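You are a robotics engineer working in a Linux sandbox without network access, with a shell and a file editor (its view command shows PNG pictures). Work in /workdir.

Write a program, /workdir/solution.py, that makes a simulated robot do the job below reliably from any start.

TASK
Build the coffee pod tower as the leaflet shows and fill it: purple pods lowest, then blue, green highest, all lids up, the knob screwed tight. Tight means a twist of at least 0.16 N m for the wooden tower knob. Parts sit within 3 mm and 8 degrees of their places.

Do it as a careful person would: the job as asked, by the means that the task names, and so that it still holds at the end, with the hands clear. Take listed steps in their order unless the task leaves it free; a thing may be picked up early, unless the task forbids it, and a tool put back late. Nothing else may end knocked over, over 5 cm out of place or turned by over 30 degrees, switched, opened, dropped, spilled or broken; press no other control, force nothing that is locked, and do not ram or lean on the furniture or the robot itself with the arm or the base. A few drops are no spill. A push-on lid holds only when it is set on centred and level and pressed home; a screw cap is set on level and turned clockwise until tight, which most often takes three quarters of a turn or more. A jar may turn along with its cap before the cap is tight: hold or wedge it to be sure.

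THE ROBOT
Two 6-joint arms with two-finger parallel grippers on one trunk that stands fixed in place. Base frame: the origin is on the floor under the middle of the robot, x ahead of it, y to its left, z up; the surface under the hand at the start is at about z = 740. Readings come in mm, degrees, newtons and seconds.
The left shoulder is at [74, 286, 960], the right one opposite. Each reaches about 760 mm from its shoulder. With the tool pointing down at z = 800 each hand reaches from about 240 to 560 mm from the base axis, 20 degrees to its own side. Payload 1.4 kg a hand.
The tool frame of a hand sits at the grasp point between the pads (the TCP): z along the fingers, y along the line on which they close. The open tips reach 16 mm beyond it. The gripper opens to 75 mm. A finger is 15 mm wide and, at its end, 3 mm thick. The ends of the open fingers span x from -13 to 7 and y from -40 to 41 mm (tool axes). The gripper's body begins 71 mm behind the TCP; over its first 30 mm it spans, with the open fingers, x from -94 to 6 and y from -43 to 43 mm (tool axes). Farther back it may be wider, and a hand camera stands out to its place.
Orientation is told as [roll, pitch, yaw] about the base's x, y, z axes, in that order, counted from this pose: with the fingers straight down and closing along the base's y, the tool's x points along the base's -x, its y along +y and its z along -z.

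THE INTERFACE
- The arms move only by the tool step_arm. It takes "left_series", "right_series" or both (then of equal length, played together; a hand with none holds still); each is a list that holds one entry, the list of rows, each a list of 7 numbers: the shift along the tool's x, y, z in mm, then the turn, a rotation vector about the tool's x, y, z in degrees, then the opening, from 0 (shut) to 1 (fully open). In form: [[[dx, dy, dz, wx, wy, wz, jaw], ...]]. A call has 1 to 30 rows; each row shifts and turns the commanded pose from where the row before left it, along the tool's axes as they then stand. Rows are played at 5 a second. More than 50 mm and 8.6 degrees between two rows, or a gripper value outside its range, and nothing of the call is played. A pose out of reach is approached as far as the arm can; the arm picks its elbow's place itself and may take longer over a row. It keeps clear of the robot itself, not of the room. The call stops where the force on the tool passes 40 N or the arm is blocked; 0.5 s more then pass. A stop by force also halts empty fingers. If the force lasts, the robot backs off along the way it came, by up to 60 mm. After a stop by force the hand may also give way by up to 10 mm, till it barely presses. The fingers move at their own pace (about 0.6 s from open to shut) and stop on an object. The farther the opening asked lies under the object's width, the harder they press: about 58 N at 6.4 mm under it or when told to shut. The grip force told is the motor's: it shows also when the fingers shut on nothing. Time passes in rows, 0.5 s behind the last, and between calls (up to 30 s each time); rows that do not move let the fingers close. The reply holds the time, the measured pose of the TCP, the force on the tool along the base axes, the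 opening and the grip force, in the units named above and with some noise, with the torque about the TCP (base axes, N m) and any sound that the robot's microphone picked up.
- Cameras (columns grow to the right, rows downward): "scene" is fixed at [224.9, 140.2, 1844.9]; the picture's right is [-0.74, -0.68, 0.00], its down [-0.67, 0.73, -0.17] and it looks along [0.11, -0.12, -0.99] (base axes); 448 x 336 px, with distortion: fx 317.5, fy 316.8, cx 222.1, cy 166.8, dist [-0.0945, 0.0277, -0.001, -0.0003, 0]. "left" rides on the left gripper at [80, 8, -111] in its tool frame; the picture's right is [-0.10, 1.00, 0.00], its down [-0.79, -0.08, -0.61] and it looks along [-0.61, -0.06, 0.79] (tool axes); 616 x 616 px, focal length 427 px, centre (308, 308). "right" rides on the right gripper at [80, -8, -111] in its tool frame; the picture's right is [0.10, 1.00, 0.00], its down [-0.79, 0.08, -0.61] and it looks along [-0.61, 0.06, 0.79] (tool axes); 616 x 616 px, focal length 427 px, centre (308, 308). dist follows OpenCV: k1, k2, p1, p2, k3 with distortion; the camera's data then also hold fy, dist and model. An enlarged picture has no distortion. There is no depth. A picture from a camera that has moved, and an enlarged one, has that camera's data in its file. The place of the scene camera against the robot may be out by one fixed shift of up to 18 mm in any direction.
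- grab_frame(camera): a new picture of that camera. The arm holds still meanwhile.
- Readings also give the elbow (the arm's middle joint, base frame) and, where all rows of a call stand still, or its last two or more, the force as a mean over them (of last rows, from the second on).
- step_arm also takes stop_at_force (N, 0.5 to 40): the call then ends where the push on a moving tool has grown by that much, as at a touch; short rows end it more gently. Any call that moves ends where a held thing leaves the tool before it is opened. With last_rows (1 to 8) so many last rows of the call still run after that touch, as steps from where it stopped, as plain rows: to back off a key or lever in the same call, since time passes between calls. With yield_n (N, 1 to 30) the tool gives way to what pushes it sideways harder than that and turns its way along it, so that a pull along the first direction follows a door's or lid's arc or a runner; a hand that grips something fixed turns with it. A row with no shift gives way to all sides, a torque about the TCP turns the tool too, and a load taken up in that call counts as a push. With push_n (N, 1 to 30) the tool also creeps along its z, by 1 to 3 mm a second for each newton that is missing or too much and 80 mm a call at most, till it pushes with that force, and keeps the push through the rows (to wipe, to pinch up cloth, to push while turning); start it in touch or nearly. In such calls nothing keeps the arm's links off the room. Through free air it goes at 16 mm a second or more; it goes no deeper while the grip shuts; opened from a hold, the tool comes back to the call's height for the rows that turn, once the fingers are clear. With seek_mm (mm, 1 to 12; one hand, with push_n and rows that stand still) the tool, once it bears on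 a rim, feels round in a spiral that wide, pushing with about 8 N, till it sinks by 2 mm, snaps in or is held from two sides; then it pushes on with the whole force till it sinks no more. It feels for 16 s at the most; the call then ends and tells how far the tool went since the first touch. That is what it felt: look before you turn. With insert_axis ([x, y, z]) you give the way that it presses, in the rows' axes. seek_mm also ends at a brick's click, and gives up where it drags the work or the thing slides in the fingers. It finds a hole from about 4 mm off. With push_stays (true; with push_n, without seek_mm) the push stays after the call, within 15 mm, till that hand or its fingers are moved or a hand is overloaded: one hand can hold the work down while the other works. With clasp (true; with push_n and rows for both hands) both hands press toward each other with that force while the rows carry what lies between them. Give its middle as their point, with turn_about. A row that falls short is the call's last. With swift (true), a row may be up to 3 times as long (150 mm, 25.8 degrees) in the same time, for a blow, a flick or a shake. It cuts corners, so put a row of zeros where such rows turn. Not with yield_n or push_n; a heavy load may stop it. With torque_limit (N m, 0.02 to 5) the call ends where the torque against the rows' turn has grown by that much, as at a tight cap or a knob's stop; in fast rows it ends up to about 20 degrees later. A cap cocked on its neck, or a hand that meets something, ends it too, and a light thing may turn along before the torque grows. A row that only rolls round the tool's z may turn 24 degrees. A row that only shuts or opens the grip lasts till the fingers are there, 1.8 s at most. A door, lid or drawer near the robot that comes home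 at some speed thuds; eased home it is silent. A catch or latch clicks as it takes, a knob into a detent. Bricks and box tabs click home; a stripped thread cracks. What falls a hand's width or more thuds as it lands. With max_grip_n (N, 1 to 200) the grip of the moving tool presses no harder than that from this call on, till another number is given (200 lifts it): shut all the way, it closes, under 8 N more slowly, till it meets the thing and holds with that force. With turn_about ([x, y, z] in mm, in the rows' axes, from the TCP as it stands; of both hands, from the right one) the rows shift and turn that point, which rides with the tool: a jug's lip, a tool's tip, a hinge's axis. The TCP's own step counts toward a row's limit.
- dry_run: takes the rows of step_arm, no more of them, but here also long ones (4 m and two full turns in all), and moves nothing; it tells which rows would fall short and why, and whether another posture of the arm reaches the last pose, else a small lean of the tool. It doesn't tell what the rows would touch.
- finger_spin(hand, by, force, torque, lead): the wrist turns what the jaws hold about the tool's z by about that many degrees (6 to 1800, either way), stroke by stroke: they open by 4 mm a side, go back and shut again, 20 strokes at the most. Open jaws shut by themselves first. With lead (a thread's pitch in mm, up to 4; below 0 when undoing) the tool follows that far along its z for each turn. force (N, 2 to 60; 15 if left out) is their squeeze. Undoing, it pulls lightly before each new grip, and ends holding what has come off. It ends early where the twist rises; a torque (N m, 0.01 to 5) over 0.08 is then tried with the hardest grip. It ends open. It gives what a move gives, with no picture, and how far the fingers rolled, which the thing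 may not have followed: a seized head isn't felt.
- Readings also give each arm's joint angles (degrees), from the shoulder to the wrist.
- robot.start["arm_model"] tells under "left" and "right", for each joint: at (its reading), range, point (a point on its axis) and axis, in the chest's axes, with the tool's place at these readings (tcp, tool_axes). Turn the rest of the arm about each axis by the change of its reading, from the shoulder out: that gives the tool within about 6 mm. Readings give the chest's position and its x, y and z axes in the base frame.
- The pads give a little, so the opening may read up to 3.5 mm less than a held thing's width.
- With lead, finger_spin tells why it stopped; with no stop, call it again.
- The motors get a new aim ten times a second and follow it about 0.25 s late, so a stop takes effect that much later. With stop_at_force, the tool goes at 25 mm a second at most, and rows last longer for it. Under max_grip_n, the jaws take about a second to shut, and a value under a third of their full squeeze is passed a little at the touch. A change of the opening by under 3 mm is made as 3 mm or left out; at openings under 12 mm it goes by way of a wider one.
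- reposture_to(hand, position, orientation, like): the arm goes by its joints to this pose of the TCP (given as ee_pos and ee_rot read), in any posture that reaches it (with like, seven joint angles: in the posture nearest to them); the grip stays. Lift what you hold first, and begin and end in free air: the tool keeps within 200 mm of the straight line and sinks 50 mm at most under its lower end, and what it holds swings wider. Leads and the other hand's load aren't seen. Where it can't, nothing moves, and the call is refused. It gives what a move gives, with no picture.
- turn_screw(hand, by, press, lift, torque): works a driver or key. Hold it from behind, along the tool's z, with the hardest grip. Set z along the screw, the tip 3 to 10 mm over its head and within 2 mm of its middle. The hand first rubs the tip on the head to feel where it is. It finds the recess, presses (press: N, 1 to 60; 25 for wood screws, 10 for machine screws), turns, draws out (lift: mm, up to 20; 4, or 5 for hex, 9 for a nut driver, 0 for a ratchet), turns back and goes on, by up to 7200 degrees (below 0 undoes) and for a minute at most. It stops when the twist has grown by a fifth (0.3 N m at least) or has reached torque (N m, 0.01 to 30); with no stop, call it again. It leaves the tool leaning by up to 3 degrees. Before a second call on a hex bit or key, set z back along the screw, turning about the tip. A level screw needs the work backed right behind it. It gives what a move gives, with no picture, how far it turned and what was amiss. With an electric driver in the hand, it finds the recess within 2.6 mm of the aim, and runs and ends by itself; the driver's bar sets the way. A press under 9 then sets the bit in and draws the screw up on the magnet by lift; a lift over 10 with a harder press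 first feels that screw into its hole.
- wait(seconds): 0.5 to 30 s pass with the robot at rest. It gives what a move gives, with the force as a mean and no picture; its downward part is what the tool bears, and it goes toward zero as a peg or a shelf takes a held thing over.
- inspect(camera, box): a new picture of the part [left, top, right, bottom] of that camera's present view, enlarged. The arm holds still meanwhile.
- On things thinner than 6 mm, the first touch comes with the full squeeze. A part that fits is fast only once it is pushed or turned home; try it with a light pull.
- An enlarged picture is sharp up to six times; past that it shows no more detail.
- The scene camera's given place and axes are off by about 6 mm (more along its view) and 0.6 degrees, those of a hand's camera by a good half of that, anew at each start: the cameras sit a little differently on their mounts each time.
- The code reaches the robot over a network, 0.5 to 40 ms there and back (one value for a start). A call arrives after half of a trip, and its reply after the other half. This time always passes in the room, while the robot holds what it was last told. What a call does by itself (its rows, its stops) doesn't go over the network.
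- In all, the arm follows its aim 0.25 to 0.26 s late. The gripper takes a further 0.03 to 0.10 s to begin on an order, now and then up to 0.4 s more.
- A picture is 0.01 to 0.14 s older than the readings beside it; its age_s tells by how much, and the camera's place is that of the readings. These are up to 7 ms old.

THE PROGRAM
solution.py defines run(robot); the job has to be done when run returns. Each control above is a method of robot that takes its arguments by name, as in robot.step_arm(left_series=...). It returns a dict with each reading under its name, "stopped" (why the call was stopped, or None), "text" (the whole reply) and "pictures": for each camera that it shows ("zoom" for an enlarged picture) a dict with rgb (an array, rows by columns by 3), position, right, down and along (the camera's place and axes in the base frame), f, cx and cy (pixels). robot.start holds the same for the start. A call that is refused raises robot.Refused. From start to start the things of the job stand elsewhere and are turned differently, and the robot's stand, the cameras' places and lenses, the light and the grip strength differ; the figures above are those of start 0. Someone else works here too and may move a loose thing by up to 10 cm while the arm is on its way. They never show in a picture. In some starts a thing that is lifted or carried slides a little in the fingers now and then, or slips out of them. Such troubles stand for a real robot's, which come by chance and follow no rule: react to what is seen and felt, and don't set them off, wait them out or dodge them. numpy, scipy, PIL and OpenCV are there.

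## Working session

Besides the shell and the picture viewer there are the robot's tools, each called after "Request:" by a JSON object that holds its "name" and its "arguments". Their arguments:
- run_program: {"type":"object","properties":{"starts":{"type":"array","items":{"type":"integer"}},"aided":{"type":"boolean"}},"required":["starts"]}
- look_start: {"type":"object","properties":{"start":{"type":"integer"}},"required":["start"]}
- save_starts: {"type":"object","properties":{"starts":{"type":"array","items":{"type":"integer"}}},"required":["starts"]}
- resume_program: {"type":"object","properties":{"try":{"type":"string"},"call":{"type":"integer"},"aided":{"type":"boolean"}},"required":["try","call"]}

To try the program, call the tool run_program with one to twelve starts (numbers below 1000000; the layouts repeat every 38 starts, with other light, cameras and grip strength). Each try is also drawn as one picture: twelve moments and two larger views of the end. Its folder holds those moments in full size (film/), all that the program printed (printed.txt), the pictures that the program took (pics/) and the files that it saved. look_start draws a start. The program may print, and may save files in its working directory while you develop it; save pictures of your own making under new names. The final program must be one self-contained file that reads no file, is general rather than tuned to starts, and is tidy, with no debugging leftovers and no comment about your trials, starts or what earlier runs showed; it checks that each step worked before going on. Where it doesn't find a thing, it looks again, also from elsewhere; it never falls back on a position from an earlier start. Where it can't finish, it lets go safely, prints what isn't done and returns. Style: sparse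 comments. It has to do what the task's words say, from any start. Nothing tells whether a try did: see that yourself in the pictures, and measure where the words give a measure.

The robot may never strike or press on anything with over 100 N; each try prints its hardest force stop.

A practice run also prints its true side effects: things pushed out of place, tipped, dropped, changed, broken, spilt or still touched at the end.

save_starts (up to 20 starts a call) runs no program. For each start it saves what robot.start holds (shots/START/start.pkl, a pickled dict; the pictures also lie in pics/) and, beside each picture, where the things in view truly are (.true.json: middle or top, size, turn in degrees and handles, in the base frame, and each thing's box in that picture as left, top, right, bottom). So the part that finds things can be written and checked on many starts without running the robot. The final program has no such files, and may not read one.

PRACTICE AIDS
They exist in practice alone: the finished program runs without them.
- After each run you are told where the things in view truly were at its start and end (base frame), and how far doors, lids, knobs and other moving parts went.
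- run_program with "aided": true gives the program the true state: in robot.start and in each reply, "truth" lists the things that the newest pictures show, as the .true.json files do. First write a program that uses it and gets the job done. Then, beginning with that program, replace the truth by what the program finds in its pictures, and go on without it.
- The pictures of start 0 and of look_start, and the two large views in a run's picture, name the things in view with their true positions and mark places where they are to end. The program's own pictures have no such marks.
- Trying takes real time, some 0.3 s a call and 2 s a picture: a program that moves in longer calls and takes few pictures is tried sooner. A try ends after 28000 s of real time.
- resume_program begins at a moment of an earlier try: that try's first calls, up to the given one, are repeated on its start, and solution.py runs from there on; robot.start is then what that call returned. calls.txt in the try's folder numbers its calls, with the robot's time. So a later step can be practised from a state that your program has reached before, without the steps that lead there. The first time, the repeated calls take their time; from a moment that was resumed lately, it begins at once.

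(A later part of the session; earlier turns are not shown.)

View /workdir/view/m.png

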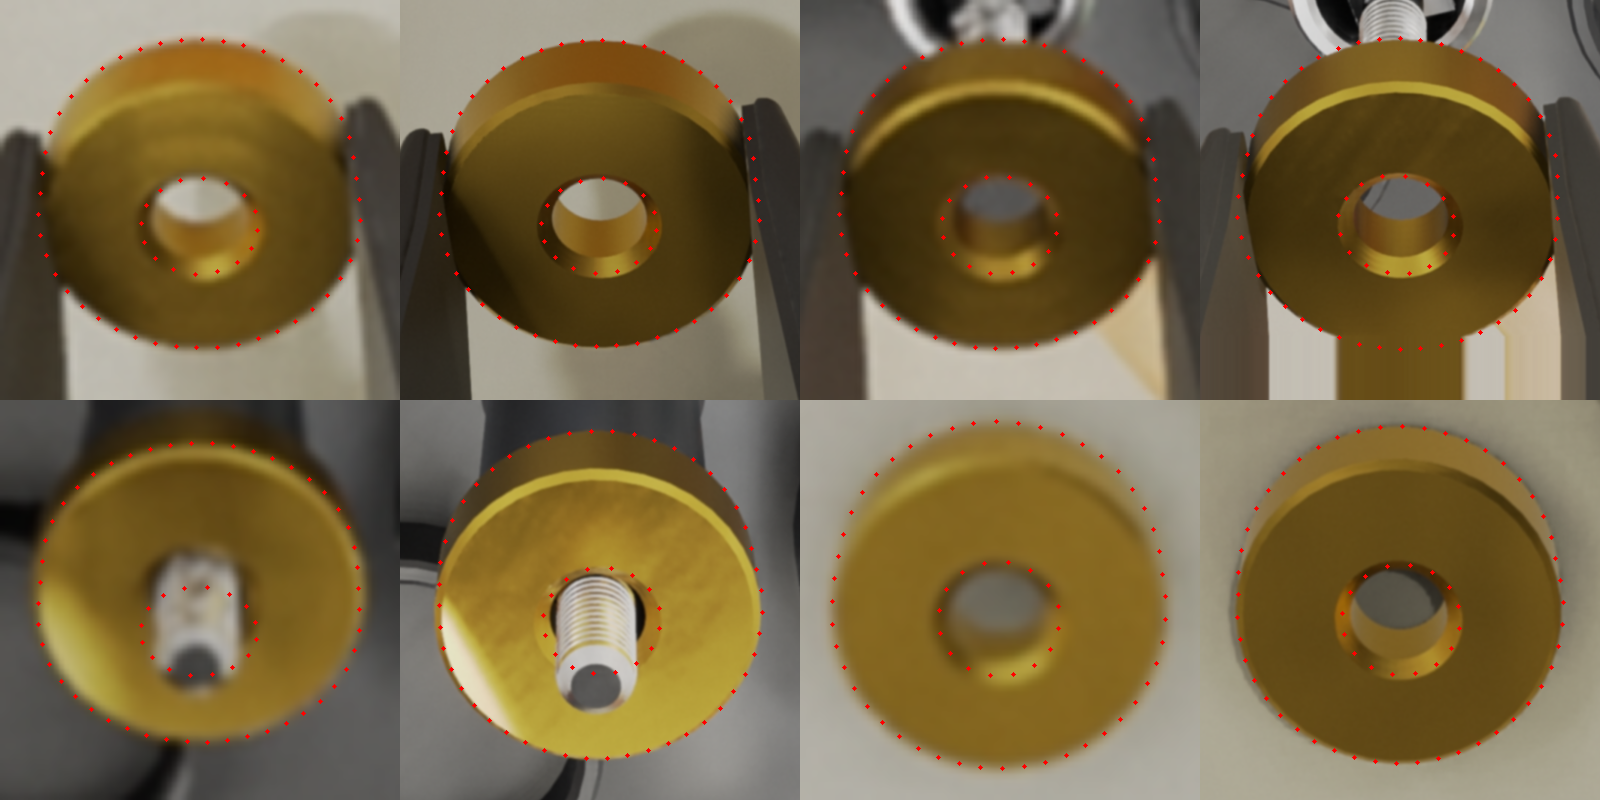

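```bash
cd /workdir && ls && ls src && wc -l src/*.py && cat src/a_kin.py src/b_arm.py
```

```text
X0.pkl
X7.pkl
__pycache__
an1.py
an2.py
an3.py
an4.py
an5.py
ba0left.pkl
ba0right.pkl
ba7left.pkl
ba7right.pkl
base.py
cand.pkl
fit0.pkl
fit7.pkl
grip_views.pkl
k2.py
kin.py
mk.sh
mont.py
o0.txt
o7.txt
off.py
pics
prof
runs
shots
solution.py
src
start0
t.py
t2.py
view
vis.py
a_kin.py
b_arm.py
c_plan.py
cal.py
d_see.py
dev.py
e1.py
e2.py
e3.py
e3b.py
e4.py
e5.py
e6.py
e7.py
e8.py
e_map.py
   96 src/a_kin.py
  146 src/b_arm.py
  190 src/c_plan.py
    1 src/cal.py
  292 src/d_see.py
   37 src/dev.py
   24 src/e1.py
   24 src/e2.py
   51 src/e3.py
   51 src/e3b.py
   24 src/e4.py
   14 src/e5.py
   37 src/e6.py
   33 src/e7.py
   34 src/e8.py
  193 src/e_map.py
 1247 total
import cv2
import numpy as np
from scipy.ndimage import distance_transform_edt
from scipy.optimize import least_squares
from scipy.sparse.csgraph import dijkstra
from scipy.spatial.transform import Rotation as Rot

rad, deg, norm = np.radians, np.degrees, np.linalg.norm
UP = np.array([0., 0., 1.])
DOWN = np.diag([-1., 1., -1.])
LOW, HIGH = rad([-140, -88, -88, -178, -88, -118]), rad([140, 118, 85, -2, 88, 118])
UPPER, FORE, BEND, LINK = 264., np.hypot(245, 60), np.arctan2(245, 60), 74.
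HAND = np.array([-44., 0., -166.3])


def turn(axis, angle):
    angle = np.asarray(angle, float)
    i, j = (axis + 1) % 3, (axis + 2) % 3
    R = np.zeros(angle.shape + (3, 3))
    R[..., axis, axis] = 1
    R[..., i, i] = R[..., j, j] = np.cos(angle)
    R[..., j, i] = np.sin(angle)
    R[..., i, j] = -np.sin(angle)
    return R


def spin(vector):
    return Rot.from_rotvec(vector, degrees=True).as_matrix()


def unspin(R):
    return Rot.from_matrix(R).as_rotvec(degrees=True)


def aim(yaw, tilt=0.):
    """Tool axes with a level closing line; a negative tilt points the fingers outward."""
    return turn(2, rad(yaw)) @ turn(1, rad(tilt)) @ DOWN


def heading(angle):
    angle = rad(angle)[..., None]
    return np.cos(angle) * [1, 0, 0] + np.sin(angle) * [0, 1, 0]


def bearing(v):
    return deg(np.arctan2(v[..., 1], v[..., 0]))


def wrap(angle, period=360.):
    return (angle + period / 2) % period - period / 2


def at(p, z):
    return np.array([p[0], p[1], z], float)


def apart(a, b):
    return norm(np.asarray(a)[..., :2] - np.asarray(b)[..., :2], axis=-1)


def forward(base, q):
    """Tool pose, the points of joints 2 to 5 and the wrist's axes."""
    a, b, c, d, e, g = np.moveaxis(q, -1, 0)
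    out = heading(deg(a))

    def lean(t):
        return np.sin(t)[..., None] * out + np.cos(t)[..., None] * UP

    shoulder = base + 20 * out
    elbow = shoulder + UPPER * lean(b)
    knuckle = elbow + FORE * lean(b + c + BEND)
    wrist = knuckle - LINK * lean(b + c + d)
    W = turn(2, a) @ turn(1, b + c + d) @ turn(0, e)
    R = W @ turn(2, g)
    return wrist + R @ HAND, R @ DOWN, np.stack([shoulder, elbow, knuckle, wrist], -2), W


def inverse(base, p, R):
    R = R @ DOWN
    w = p - R @ HAND - base
    a = np.arctan2(w[..., 1], w[..., 0])
    M = turn(2, -a) @ R
    s = np.arctan2(M[..., 0, 2], M[..., 2, 2])
    e = -np.arcsin(np.clip(M[..., 1, 2], -1, 1))
    g = np.arctan2(M[..., 1, 0], M[..., 1, 1])
    r = np.hypot(w[..., 0], w[..., 1]) - 20 + LINK * np.sin(s)
    z = w[..., 2] + LINK * np.cos(s)
    with np.errstate(invalid='ignore'):
        k = np.arccos((r * r + z * z - UPPER ** 2 - FORE ** 2) / (2 * UPPER * FORE))
    b = np.arctan2(r, z) - np.arctan2(FORE * np.sin(k), UPPER + FORE * np.cos(k))
    return np.stack([a, b, k - BEND, s - b - k + BEND, e, g], -1)


def slack(q):
    """Degrees left to the nearest joint limit."""
    return np.nan_to_num(deg(np.minimum(q - LOW, HIGH - q)).min(-1), nan=-99.)


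class Trouble(Exception):
    pass


class Arm:
    # Joint offsets, base shift, base tilt, camera shift, camera turn, sag of joints 2 to 5.
    PRIOR = np.array([0] * 6 + [3.5, 0, -2, 0, -1, 0] + [0] * 6 + [.16, -.18, 1.15, 1.4])
    SPREAD = np.array([1.5, 1.5, 1.5, 1.5, 4, 4, 4, 5, 4, .5, .8, .3, 3, 3, 3, .4, .4, .4, .1, .1, .25, .4])

    def __init__(self, robot, name):
        self.robot, self.name, self.reply = robot, name, robot.start
        points = robot.start['arm_model'][name]['point']
        self.base = np.array(robot.start['chest position']) + [points[0][0], points[0][1], points[1][2]]
        self.side = np.sign(self.base[1])
        self.x = self.PRIOR.copy()
        self.sent = self.read()
        self.goal = self.joints()
        picture, (p, R) = robot.start['pictures'][name], self.sent
        axes = np.array([picture[key] for key in ('right', 'down', 'along')]).T
        self.mount = R.T @ (picture['position'] - p), spin(unspin(R.T @ axes))
        self.jaw = 1.
        self.lag = np.zeros(6)
        self.load = None
        self.fitted = False

    def read(self):
        R = Rot.from_euler('xyz', self.reply[self.name + '_ee_rot'], degrees=True).as_matrix() @ DOWN
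        return np.array(self.reply[self.name + '_ee_pos'], float), R

    def joints(self):
        return inverse(self.base, *self.read())

    def opening(self):
        return self.reply[self.name + '_opening']

    def force(self):
        return np.array(self.reply[self.name + '_force'])

    def bend(self, q, x):
        """True minus read joint angles."""
        p, R, points, W = forward(self.base, q + rad(x[:6]))
        lever = (p + R @ [-35, 0, -120])[..., None, :] - points
        pitch = heading(deg(q[..., 0]) + 90)
        axes = np.stack([pitch, pitch, pitch, W[..., 0]], -2)
        moment = (np.cross(lever, -UP) * axes).sum(-1) / 100
        extra = np.zeros(q.shape)
        extra[..., 1:5] = moment * x[18:22]
        return rad(x[:6] + extra)

    def tool(self, q=None, x=None):
        """Where the tool truly is at the read joint angles q."""
        q = self.joints() if q is None else q
        x = self.x if x is None else x
        p, R = forward(self.base, q + self.bend(q, x))[:2]
        B = spin(x[9:12])
        return (p - self.base) @ B.T + self.base + x[6:9], B @ R

    def solve(self, p, R):
        B = spin(self.x[9:12])
        q = inverse(self.base, (p - self.base - self.x[6:9]) @ B + self.base, B.T @ R)
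        return q - self.bend(q - rad(self.x[:6]), self.x)

    def lens(self, x=None):
        """The camera's place and axes in the tool's frame."""
        x = self.x if x is None else x
        return self.mount[0] + x[12:15], spin(x[15:18]) @ self.mount[1]

    def eye(self, q=None, x=None):
        (p, R), (shift, axes) = self.tool(q, x), self.lens(x)
        return p + R @ shift, R @ axes

    def play(self, path, rest=0, **options):
        """Sends the arm through the joint angles in path."""
        rows, (p0, R0) = [], self.sent
        for q in path:
            if slack(q) < 0:
                raise Trouble('a pose is out of reach')
            p, R = forward(self.base, q + self.lag)[:2]
            shift, twist = p - p0, unspin(R0.T @ R)
            n = int(max(norm(shift) / 48, norm(twist) / 8.4)) + 1
            for k in range(n):
                rows.append([*((R0 @ spin(twist * k / n)).T @ shift / n).tolist(), *(twist / n).tolist(), self.jaw])
            p0, R0 = p, R
        rows += [[0.] * 6 + [self.jaw]] * rest
        for k in range(0, len(rows), 30):
            self.reply = self.robot.step_arm(**{self.name + '_series': [rows[k:k + 30]]}, **options)
            why = self.reply['stopped'] or ('out of reach' in self.reply['text'] and 'out of reach')
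            if why:
                self.anchor()
                raise Trouble(why)
        self.sent = p0, R0
        if len(path):
            self.goal = path[-1]

    def anchor(self):
        """Gives the arm its present pose outright, so that the commanded pose is known again."""
        self.sent, self.goal, self.lag = self.read(), self.joints(), np.zeros(6)
        if 'commanded pose is now the measured' in self.reply.get('text', ''):
            return
        told = {key: self.reply[f'{self.name}_{key}'] for key in ('ee_pos', 'ee_rot', 'joint angles')}
        self.reply = self.robot.reposture_to(hand=self.name, position=told['ee_pos'], orientation=told['ee_rot'], like=told['joint angles'])

    def go(self, p, R, step=25.):
        p0, R0 = self.tool(self.goal)
        twist = unspin(R0.T @ R)
        t = np.linspace(0, 1, int(max(norm(p - p0) / step, norm(twist) / (step / 4))) + 2)[1:, None]
        self.play(self.solve(p0 + t * (p - p0), R0 @ spin(t * twist)))

    def steer(self, p, R, gain=.55):
        """Works off part of what friction and weight leave between this pose and the readings."""
        self.lag = self.lag + gain * np.nan_to_num(self.solve(p, R) - self.joints())

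    def trim(self, within=.5, height=False, tries=6):
        p, R = self.tool(self.goal)
        for _ in range(tries):
            now, axes = self.tool()
            wanted = p if height else at(p, now[2])
            if norm(wanted - now) < within and norm(unspin(R.T @ axes)) < 1.3 * within:
                break
            self.steer(wanted, R)
            self.play([self.goal])

    def sink(self, p, R, guided=False):
        """Lowers the tool down the vertical through p till it is there or held up; returns the height left."""
        z, pushed = self.tool(self.goal)[0][2], -5.
        now = self.tool()[0]
        while now[2] - p[2] > .8 and pushed < 7:
            step = np.clip((now[2] - p[2]) / 2.5, 2.5, 20)
            self.steer(now if guided else at(p, now[2]), R, .4 if pushed <= 0 else .1)
            z -= step
            self.go(at(p, z), R, 8)
            before, now = now, self.tool()[0]
            gained = before[2] - now[2]
            pushed = 0 if gained > .45 * step else pushed + step - gained
        return now[2] - p[2]

    def grip(self, width, force=None):
        self.jaw = float(np.clip(width / 75., 0, 1))
        for _ in range(4):
            before = self.opening()
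            self.play([], rest=2, **({} if force is None else {'max_grip_n': force}))
            if abs(self.opening() - before) < .4 or abs(self.opening() - width) < 2:
                break
        return self.opening()
```

```bash
cd /workdir && cat src/c_plan.py
```

```text
TABLE = 740.
# Outlines as (radius, height) from the bottom up.
SHAPE = {
    'pod': [(18, 0), (20.3, 22), (25.5, 45)],
    'sleeve': [(10, 0), (10, 20), (10, 40)],
    'washer': [(13, 0), (13, 8)],
    'knob': [(11, 0), (15.6, 11), (16.75, 13.8), (17.25, 23), (13.75, 30)],
    'tier': [(74, 0), (74, 12), (11.2, 22)],
    'foot': [(74, 0), (74, 10), (13, 16), (7, 205), (3, 222)],
}


class Thing:
    def __init__(self, kind, p, R=np.eye(3), colour=None, token=None):
        self.kind, self.p, self.R, self.colour = kind, np.array(p, float), R, colour
        self.token = token or object()
        self.height = SHAPE[kind][-1][1]
        self.radius = max(r for r, _ in SHAPE[kind])

    def __str__(self):
        return f'{self.colour} {self.kind}' if self.colour else self.kind

    def moved(self, p, R=None):
        return Thing(self.kind, p, self.R if R is None else R, self.colour, self.token)

    def seen_from(self, p, R):
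        return self.moved(R.T @ (self.p - p), R.T @ self.R)

    def set_in(self, p, R):
        return self.moved(p + R @ self.p, R @ self.R)

    def take_pose(self, other):
        self.p, self.R = other.p, other.R

    def lean(self):
        return deg(np.arccos(np.clip(self.R[2, 2], -1, 1)))

    def point(self, h):
        return self.p + h * self.R[:, 2]

    def skin(self):
        rings = [r * heading(np.linspace(0, 360, int(r / 2) + 6, endpoint=False)) + h * UP for r, h in SHAPE[self.kind]]
        return self.p + np.concatenate(rings) @ self.R.T

    def solids(self):
        """Upright cylinders (x, y, radius, top) that hold the thing."""
        if self.lean() < 12:
            return [(*self.p[:2], r, self.p[2] + h) for r, h in SHAPE[self.kind][1:]]
        middle, skin = self.point(self.height / 2), self.skin()
        return [(*middle[:2], apart(skin, middle).max(), skin[:, 2].max())]


def block(*spans, step=9.):
    """Points over the faces of a box."""
    sides = [np.linspace(a, b, int((b - a) / step) + 2) for a, b in spans]
    points = np.stack(np.meshgrid(*sides, indexing='ij'), -1)
    outer = np.ones(points.shape[:3], bool)
    outer[1:-1, 1:-1, 1:-1] = False
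    return points[outer]


def hand_points(opening, side):
    """Points of the fingers and of the rest of the hand, in the tool's axes."""
    fingers = []
    for z in np.linspace(16, -60, 10):
        back = np.interp(z, [-52, -38, 16], [-95, -60, -5])
        thick = np.interp(z, [-50, 16], [27, 3])
        for x in np.linspace(back, 7, int((7 - back) / 9) + 2):
            fingers += [(x, s * (opening / 2 + y), z) for s in (-1, 1) for y in (0, thick)]
    wide = max(46, opening / 2 + 28)
    body = [block((-95, 8), (-wide, wide), (-86, -64), step=11), block((-95, -16), (-28, 28), (-150, -100), step=22),
            block((8, 70), (4 * side - 8, 4 * side + 8), (-126, -118), step=11),
            block((69, 103), (8 * side - 15, 8 * side + 15), (-138, -104), step=11)]
    return np.array(fingers), np.concatenate(body)


def gap(points, solids, radius=0.):
    """Least distance from each set of points to the cylinders."""
    points = points.astype(np.float32)
    least = np.full(points.shape[:-2], 60.)
    low, high = points.reshape(-1, 3).min(0) - 60 - radius, points.reshape(-1, 3).max(0) + 60 + radius
    for x, y, r, top in np.float32(solids):
        if top > low[2] and low[0] - r < x < high[0] + r and low[1] - r < y < high[1] + r:
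            out, over = np.hypot(points[..., 0] - x, points[..., 1] - y) - r, points[..., 2] - top
            d = np.where((out > 0) & (over > 0), np.hypot(out, over), np.maximum(out, over))
            least = np.minimum(least, d.min(-1) - radius)
    return least


def pose(stance):
    """A stance is the TCP's x, y, z with the tool's yaw and tilt."""
    return stance[..., :3], aim(stance[..., 3], stance[..., 4])


def lifted(stance, dz):
    return stance + np.array([0, 0, dz, 0, 0])


class Planner(Arm):
    MARGIN = 16.
    rear = np.inf

    def stance(self):
        p, R = self.tool(self.goal)
        yaw = bearing(R[:, 1]) - 90
        return np.array([*p, wrap(yaw), deg(np.arctan2(-R[:, 2] @ heading(yaw), -R[2, 2]))])

    def polar(self, s):
        a = bearing(s[..., :3] - self.base)
        return np.stack([a, apart(s, self.base), s[..., 2], wrap(s[..., 3] - a), s[..., 4]], -1)

    def unpolar(self, c):
        c = np.asarray(c, float)
        xy = self.base[:2] + c[..., 1:2] * heading(c[..., 0])[..., :2]
        return np.concatenate([xy, np.stack([c[..., 2], c[..., 0] + c[..., 3], c[..., 4]], -1)], -1)

    def reach(self, stances):
        with np.errstate(invalid='ignore'):
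            return slack(self.solve(*pose(stances)))

    def room(self, stances, solids, opening, moving=False):
        """Clearance of the arm at each stance; on the move also of the load, and from the trays' rims."""
        p, R = pose(stances)
        fingers, body = hand_points(opening, self.side)
        if moving and self.load:
            fingers = np.concatenate([fingers, self.load.skin()])
        points = p[..., None, :] + np.concatenate([fingers, body]) @ np.swapaxes(R, -1, -2)
        _, _, joints, W = forward(self.base, np.nan_to_num(inverse(self.base, p, R)))
        elbow, knuckle, wrist = (joints[..., k, :] for k in (1, 2, 3))
        links = [wrist + W @ [x, 0, 10] for x in (0, 30, 58)] + [knuckle + t * (elbow - knuckle) for t in np.arange(0, .9, .12)]
        ground = points[..., 0 if moving else len(fingers):, 2].min(-1) - TABLE - 14
        leaflet = (self.rear + .6 * (points[..., 2] - TABLE) - points[..., 0]).min(-1)
        column = [(*self.base[:2], 80, self.base[2] + 30)]
        return np.min([gap(points, list(solids) + column), gap(np.stack(links, -2), solids, 42.), ground, leaflet], 0)

    def length(self, a, b):
        d = a - b
        return norm(np.stack([rad(d[..., 0]) * (a[..., 1] + b[..., 1]) / 2, d[..., 1], d[..., 2], 3 * d[..., 3], 4 * d[..., 4]], -1), axis=-1)

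    def between(self, a, b, step):
        return self.unpolar(a + np.linspace(0, 1, int(self.length(a, b) / step) + 2)[:, None] * (b - a))

    def route(self, start, end, solids):
        """Polar corner points of a short, clear way between two stances."""
        opening = max(self.opening(), 75 * self.jaw)
        ends = np.array([start, end])
        a, b = self.polar(ends)
        rng = np.random.default_rng(0)
        t = rng.choice([0, 0, .25, .5, .75, 1, 1], (150, 1))
        vias = a + t * (b - a) + rng.uniform([-14, -170, -30, -20, -20], [14, 40, 190, 20, 10], (150, 5)) * rng.uniform(.3, 1, (150, 1))
        tops = [np.r_[c[:2], z, c[3:]] for c in (a, b) for z in np.arange(780, 1040, 15.) if z > c[2] + 5]
        near = self.room(ends, solids, opening, True)

        def clear(stances):
            need = np.minimum(self.MARGIN, (near - 1.5 + .2 * norm(stances[:, None, :3] - ends[:, :3], axis=-1)).min(1))
            good = self.reach(stances) > np.minimum(1.5, self.reach(ends).min() - .3)
            return good & (self.room(stances, solids, opening, True) > need)

        if clear(self.between(a, b, 8)).all():
            return [a, b]
        vias = np.concatenate([np.reshape(tops, (-1, 5)), vias])
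        nodes = np.concatenate([[a, b], vias[clear(self.unpolar(vias))][:70]])
        cost = self.length(nodes[:, None], nodes[None]) + 50
        checked = set()
        for _ in range(600):
            total, before = dijkstra(cost, indices=0, return_predecessors=True)
            if np.isinf(total[1]):
                break
            way = [1]
            while way[0] != 0:
                way.insert(0, before[way[0]])
            for i, j in zip(way, way[1:]):
                if (i, j) not in checked and not all(clear(self.between(nodes[i], nodes[j], step)).all() for step in (45, 8)):
                    cost[i, j] = cost[j, i] = np.inf
                    break
                checked.add((i, j))
            else:
                return nodes[way]
        raise Trouble('no clear way')

    def travel(self, stance, solids, step=32.):
        way = self.route(self.stance(), stance, solids)
        path = []
        for a, b in zip(way, way[1:]):
            q = self.solve(*pose(self.between(a, b, step)[1:]))
            path += [*q, q[-1]]
        self.lag = np.zeros(6)
        self.play(path)
```

```bash
cd /workdir && cat src/d_see.py
```

```text
AREA = np.array([[130., -580.], [790., 840.]])
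HUES = {'purple': 277., 'blue': 211., 'green': 138.}
RISE, FALL, EDGE, RIDGE = range(4)
SEAT, RING, PRINT = 50., 11.8, 20.35
ROUND = heading(np.arange(0, 360, 5))
# Radius and height of the circle by which each kind is spotted.
MARK = {'pod': (PRINT, 45), 'sleeve': (8.75, 40), 'washer': (13, 5), 'knob': (16.5, 21), 'disc': (74, 4), 'ring': (21.3, RING)}
# Circles on which a kind's colour is read, and its range of hue, saturation and value.
PAINT = {
    'pod': ((17, 18, 23), 45, (100, .07, .3), (310, 1, 1)),
    'sleeve': ((8.75,), 40, (0, 0, .45), (360, .42, 1)),
    'washer': ((7, 9, 11), 8, (32, .35, .25), (66, 1, 1)),
    'knob': ((4, 8, 12), 30, (4, .17, .12), (34, .8, .72)),
    'tier': ((28, 40, 52, 64), 3, (0, 0, 0), (360, .3, .62)),
    'foot': ((28, 40, 52, 64), 9, (0, 0, 0), (360, .3, .62)),
}
# How far a fit may shift (mm) and turn (degrees) a thing that stands on the table.
LOOSE = {
    'pod': (3, 3, .5, 1, 1, .01), 'sleeve': (3, 3, .15, .3, .3, .01), 'washer': (3, 3, .15, .7, .7, .01),
    'knob': (3, 3, .15, 3, 3, .01), 'tier': (3, 3, .5, .1, .1, 5), 'foot': (3, 3, .3, .05, .05, .01),
}


def seats(tier, h=0.):
    return tier.p + (SEAT * heading(np.arange(45, 360, 90)) + h * UP) @ tier.R.T


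def contour(thing, eye):
    """Points, tangents, outward directions and sorts of the edges that show from eye, in the thing's frame."""
    eye = (eye - thing.p) @ thing.R
    parts = []

    def circle(middle, r, count, sort, side=0):
        out = heading(np.arange(count) * 360 / count)
        facing = out @ (eye - middle) / max(eye[2] - middle[2], 1)
        keep = (eye[2] > middle[2] + .15 * apart(eye, middle)) & ((facing > .25) if side > 0 else (facing < -.1) if side else np.ones(count, bool))
        parts.append((middle + r * out[keep], np.cross(UP, out[keep]), out[keep], np.full(keep.sum(), sort)))

    def outline(profile, count, sort):
        skin = np.concatenate([r * ROUND + h * UP for r, h in profile])
        middle = skin.mean(0)
        axes = np.linalg.svd((middle - eye)[None])[2]
        rays = (skin - eye) @ axes.T
        flat = np.float32(rays[:, 1:] / np.abs(rays[:, :1]))
        hull = cv2.convexHull(flat, returnPoints=False)[:, 0]
        hull = np.append(hull, hull[0])
        run = np.append(0, np.cumsum(norm(np.diff(flat[hull], axis=0), axis=1)))
        t = np.arange(count) * run[-1] / count
        points, ahead, behind = (np.stack([np.interp((t + d) % run[-1], run, c) for c in skin[hull].T], 1) for d in np.array([0, .2, -.2]) * t[1])
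        along = (ahead - behind) / norm(ahead - behind, axis=1, keepdims=True)
        parts.append((points, along, (points - middle) / norm(points - middle, axis=1, keepdims=True), np.full(count, sort)))

    top = thing.height * UP
    if thing.kind == 'pod':
        circle(top, PRINT, 64, RIDGE)
        outline([(17.6, .5), (25.5, 44), (25.5, 45)], 40, EDGE)
    elif thing.kind == 'sleeve':
        circle(top, 7.5, 28, RISE)
        circle(top, 10, 28, FALL)
        outline(SHAPE['sleeve'], 36, EDGE)
    elif thing.kind == 'washer':
        outline([(12.1, 0), (13, .9), (13, 7.1), (12.1, 8)], 48, EDGE)
        circle(top, 5, 12, EDGE)
    elif thing.kind == 'knob':
        outline(SHAPE['knob'][1:], 56, EDGE)
        circle(top, SHAPE['knob'][-1][0], 40, EDGE, 1)
    elif thing.kind == 'foot':
        outline([(74, 0), (74, 9)], 90, RISE)
        circle(15 * UP, 13, 32, FALL)
    else:
        outline([(74, 0), (74, 2.7)], 72, RISE)
        for seat in SEAT * heading(np.arange(45, 360, 90)) + RING * UP:
            circle(seat, 20, 32, RISE, -1)
            circle(seat, 22.5, 32, FALL, 1)
        circle(21.6 * UP, 11.2, 24, FALL, 1)
    return [np.concatenate(part) for part in zip(*parts)]


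def votes(feature, valid, radius, blur, level, ridge=False):
    """How well each pixel is the middle of a circle that is higher inside, or of a bright ring."""
    feature = cv2.GaussianBlur(feature, (0, 0), blur)
    valid = cv2.erode(np.uint8(valid), np.ones((int(3 * blur) * 2 + 1,) * 2, np.uint8)).astype(np.float32)
    gy, gx = np.gradient(feature * blur / level)
    if ridge:
        (gxy, gxx), gyy = np.gradient(gx * blur), np.gradient(gy * blur, axis=0)
    pad, (rows, columns) = int(radius) + 1, feature.shape
    score, count = np.zeros((2, rows + 2 * pad, columns + 2 * pad), np.float32)
    for c, s, _ in np.float32(heading(np.arange(0, 180, 15))):
        if ridge:
            main = gxx * -(c * c) - gxy * (2 * c * s) - gyy * (s * s)
            cross = gxx + gyy + main
        else:
            main, cross = gx * -c - gy * s, gy * c - gx * s
        vote = valid * main / np.sqrt(1 + main * main + 4 * cross * cross)
        for side in (1, -1):
            x, y = (pad - side * int(round(radius * t)) for t in (c, s))
            score[y:y + rows, x:x + columns] += vote if ridge or side > 0 else -vote
            count[y:y + rows, x:x + columns] += valid
    return (score / np.maximum(count, 16))[pad:-pad, pad:-pad]


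class View:
    def __init__(self, arm, picture, things=()):
        self.arm, self.q, self.opening, self.things = arm, arm.joints(), arm.opening(), list(things)
        self.image = cv2.GaussianBlur(picture['rgb'].astype(np.float32), (0, 0), .7)
        self.f, self.c = picture['f'], np.array([picture['cx'], picture['cy']]) - .5
        self.settle()

    def settle(self):
        """Takes over the arm's present calibration."""
        self.p, self.R = self.arm.eye(self.q)
        p, R = self.arm.tool(self.q)
        fingers = hand_points(self.opening, self.arm.side)[0]
        plate = block((-60, 8), (-200, 200), (-66, -60), step=400)
        self.free = np.ones(self.image.shape[:2], np.float32)
        self.free[:2] = self.free[:, :2] = self.free[:, -2:] = 0
        for part in (fingers[fingers[:, 1] > 0], fingers[fingers[:, 1] < 0], plate):
            self.hide(p + part @ R.T, 3 if self.arm.fitted else 10)
        self.free[int(self.project(p + R @ [8, 0, -60])[1]):] = 0

    def hide(self, points, margin=3):
        if ((points - self.p) @ self.R[:, 2]).min() > 5:
            hull = cv2.convexHull(np.int32(self.project(points)))
            cv2.fillConvexPoly(self.free, hull, 0)
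            cv2.polylines(self.free, [hull], True, 0, 2 * margin)

    def project(self, points):
        local = (points - self.p) @ self.R
        return self.f * local[..., :2] / np.maximum(local[..., 2:], 1) + self.c

    def ray(self, uv):
        """Unit direction in the camera's axes."""
        ray = np.append((uv - self.c) / self.f, 1)
        return ray / norm(ray)

    def sample(self, uv, image=None):
        uv = np.float32(uv).reshape(-1, uv.shape[-2], 2)
        return cv2.remap(self.image if image is None else image, uv, None, cv2.INTER_LINEAR)

    def shows(self, points):
        return self.sample(self.project(points), self.free)[0] > .99

    def flat(self, low, high, step):
        """The picture laid onto the level rectangle from low to high, and where that is good."""
        K = np.array([[self.f, 0, self.c[0]], [0, self.f, self.c[1]], [0, 0, 1]])
        H = K @ self.R.T @ np.array([[step, 0, 0], [0, step, 0], low - self.p]).T
        size = tuple(int(n) for n in (high - low)[:2] / step)
        image, free = (cv2.warpPerspective(layer, H, size, flags=cv2.INTER_LINEAR | cv2.WARP_INVERSE_MAP) for layer in (self.image, self.free))
        x, y = np.ogrid[:size[0], :size[1]]
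        ahead = H[2, 0] * x + H[2, 1] * y + H[2, 2] > 0
        near = np.hypot(low[0] + step * x - self.p[0], low[1] + step * y - self.p[1]) < 1.9 * (self.p[2] - low[2])
        return image, (free > .99) & (ahead & near).T

    def spot(self, kind, base=TABLE + 2, near=None, within=120., least=.42):
        """Places at which the round mark of an upright thing of this kind seems to show, the best first."""
        radius, height = MARK[kind]
        step = 2.5 if kind == 'disc' else 1.4 if radius > 12 else 1.
        grid = np.stack(np.meshgrid(*(np.arange(a, b, 20) for a, b in AREA.T), base + height), -1).reshape(-1, 3)
        grid = grid[self.shows(grid) & (apart(grid, self.p) < 1.8 * (self.p[2] - base - height))]
        if near is not None:
            grid = grid[apart(grid, near) < within + radius + 15]
        if not len(grid):
            return []
        low, high = grid.min(0) - [30, 30, 0], grid.max(0) + 30
        image, valid = self.flat(low, high, step)
        red, green, blue = np.moveaxis(np.log(image + 10), -1, 0)
        if kind in ('pod', 'sleeve', 'ring'):
            score = votes(np.minimum(np.minimum(red, green), blue), valid, radius / step, 1.2, .012, True)
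        elif kind == 'washer':
            score = votes(green - blue, valid, radius / step, 1.5, .05)
        else:
            score = votes(-red - green, valid, radius / step, 1.6, .09)
        size = int(radius / step) | 1
        rows, columns = np.nonzero((score > least) & (score == cv2.dilate(score, np.ones((size, size), np.uint8))))
        found = [(score[i, j], at(low + [step * j, step * i, 0], base)) for i, j in zip(rows, columns)]
        return [p for _, p in sorted(found, key=lambda f: -f[0]) if near is None or apart(p, near) < within][:30]

    def covered(self, points, owner):
        """Which of the owner's points lie behind other things."""
        hidden = np.zeros(len(points), bool)
        for thing in self.things:
            if thing.token is owner.token or apart(thing.p, owner.p) > thing.radius + owner.radius + apart(owner.p, self.p):
                continue
            radii, heights = np.transpose(SHAPE[thing.kind])
            h = np.arange(1, thing.height + .1, 3.5)
            local, eye = (points - thing.p) @ thing.R, (self.p - thing.p) @ thing.R
            t = (h - local[:, 2:]) / (eye[2] - local[:, 2:])
            off = np.hypot(*(local[:, k:k + 1] + t * (eye[k] - local[:, k:k + 1]) for k in (0, 1)))
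            hidden |= ((t > .01) & (t < 1) & (off < np.interp(h, heights, radii) + 1)).any(1)
        return hidden

    def edges(self, thing, reach):
        """The thing's contour points, and for each the nearest strong edge across it."""
        local, along, out, sort = contour(thing, self.p)
        points = thing.p + local @ thing.R.T
        uv = self.project(points)
        normal = (self.project(points + .1 * along @ thing.R.T) - uv)[:, ::-1] * [1, -1]
        normal /= norm(normal, axis=1, keepdims=True) + 1e-9
        normal *= np.sign(((self.project(points + .1 * out @ thing.R.T) - uv) * normal).sum(1, keepdims=True))
        t = np.arange(-reach - 2.5, reach + 2.51, .5)
        lines = uv[:, None] + t[:, None] * normal[:, None]
        colours, free = self.sample(lines), self.sample(lines, self.free) > .99
        shown = free[:, len(t) // 2 - 4:len(t) // 2 + 5].all(1) & ~self.covered(points, thing)
        slope, white = colours[:, 7:-3] - colours[:, 3:-7], colours.min(2)
        ridge = 2 * white[:, 5:-5] - white[:, :-10] - white[:, 10:]
        reply = np.choose(sort[:, None], [slope.mean(2), -slope.mean(2), norm(slope, axis=2) / 1.7, ridge]) * free[:, 5:-5]
        t, each = t[5:-5], np.arange(len(uv))
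        peaks = np.where((reply[:, 1:-1] >= reply[:, :-2]) & (reply[:, 1:-1] > reply[:, 2:]), reply[:, 1:-1], 0)
        k = (peaks * np.exp(-(t[1:-1] / reach) ** 2)).argmax(1) + 1
        a, b, c = (reply[each, k + d] for d in (-1, 0, 1))
        offset = t[k] + np.clip(.25 * (a - c) / np.minimum(a - 2 * b + c, -1e-6), -.5, .5)
        return points, uv + offset[:, None] * normal, normal, shown, shown & (peaks[each, k - 1] > 4.5), offset, sort

    def fit(self, things, spread, reaches=(5, 3, 2)):
        """The things moved as one onto their edges; spread tells how far they may shift (mm) and turn (degrees)."""
        pivot, moved = things[-1].point(things[-1].height), np.zeros(6)
        weights = np.diag(1 / np.square(np.array(spread, float)))

        def placed():
            R = spin(moved[3:])
            return [thing.moved(pivot + moved[:3] + R @ (thing.p - pivot), R @ thing.R) for thing in things]

        for reach in reaches:
            points, found, normal, _, good, _, sort = (np.concatenate(part) for part in zip(*(self.edges(thing, reach) for thing in placed())))
            if good.sum() < 8:
                break
            local, found, normal = (points[good] - pivot - moved[:3]) @ spin(moved[3:]), found[good], normal[good]
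            trust = np.where(sort[good] == EDGE, 1., 2.5)
            for _ in range(4):
                arms = local @ spin(moved[3:]).T
                points = pivot + moved[:3] + arms
                miss = ((self.project(points) - found) * normal).sum(1)
                seen = (points - self.p) @ self.R
                pull = self.f * np.c_[normal / seen[:, 2:], -(normal * seen[:, :2]).sum(1) / seen[:, 2] ** 2] @ self.R.T
                slopes = np.c_[pull, rad(np.cross(arms, pull))]
                weight = trust / (1 + (miss / (reach / 4)) ** 2)
                moved -= np.linalg.solve(slopes.T @ (slopes * weight[:, None]) + weights, slopes.T @ (weight * miss) + weights @ moved)
        return placed()

    def hue(self, thing):
        """The thing's hue in the picture, or None if its colour doesn't suit its kind."""
        radii, height, low, high = PAINT[thing.kind]
        points = thing.p + np.concatenate([r * heading(np.arange(0, 360, 15)) + height * UP for r in radii]) @ thing.R.T
        colours = self.sample(self.project(points))[0][self.shows(points) & ~self.covered(points, thing)]
        if len(colours) > 5:
            hsv = cv2.cvtColor(np.median(colours, 0)[None, None] / 255, cv2.COLOR_RGB2HSV)[0, 0]
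            if (hsv >= low).all() and (hsv <= high).all():
                return hsv[0]

    def match(self, thing):
        """The share of the thing's contour that is in view, and how well that part agrees with the picture."""
        _, _, _, shown, good, offset, sort = self.edges(thing, 3)
        hit = good & (np.abs(offset) < .9)
        share = np.mean([hit[sort == k].sum() / max(shown[sort == k].sum(), 8) for k in np.unique(sort)])
        return shown.mean(), share * (self.hue(thing) is not None)

    def follow(self, thing, spread, reaches=(7, 4, 2)):
        """The thing where it shows near its expected place, with the share in view and the match."""
        if not self.shows(thing.skin()).any():
            return thing, 0., 0.
        fitted, = self.fit([thing], spread, reaches)
        return fitted, *self.match(fitted)

    def guesses(self, kind, base, near, within):
        if kind not in ('tier', 'foot'):
            return [Thing(kind, p) for p in self.spot(kind, base, near, within)]
        found = []
        for p in self.spot('disc', base, near, within):
            if self.hue(Thing(kind, p)) is not None:
                rings = [ring for ring in self.spot('ring', base, p, 58, .5) if apart(ring, p) > 42]
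                if kind == 'tier' and len(rings) > 1:
                    yaw = bearing(heading(4 * bearing(np.array(rings[:4]) - p)).sum(0)) / 4 - 45
                    found.append(Thing(kind, p, turn(2, rad(yaw))))
                elif kind == 'foot' and len(rings) < 2:
                    found.append(Thing(kind, p))
        return found

    def find(self, kind, base=TABLE + 2, near=None, within=120.):
        """The upright things of this kind that clearly show."""
        spread = LOOSE[kind] if self.arm.fitted else (6, 6, 12, 4, 4, 5)
        found = []
        for guess in self.guesses(kind, base, near, within):
            if self.hue(guess) is not None:
                thing, = self.fit([guess], spread)
                seen, share = self.match(thing)
                if seen > .45 and share > .66 and all(apart(thing.p, other.p) > thing.radius for other in found):
                    if kind == 'pod':
                        thing.colour = min(HUES, key=lambda name: abs(HUES[name] - self.hue(thing)))
                    found.append(thing)
        return found
```

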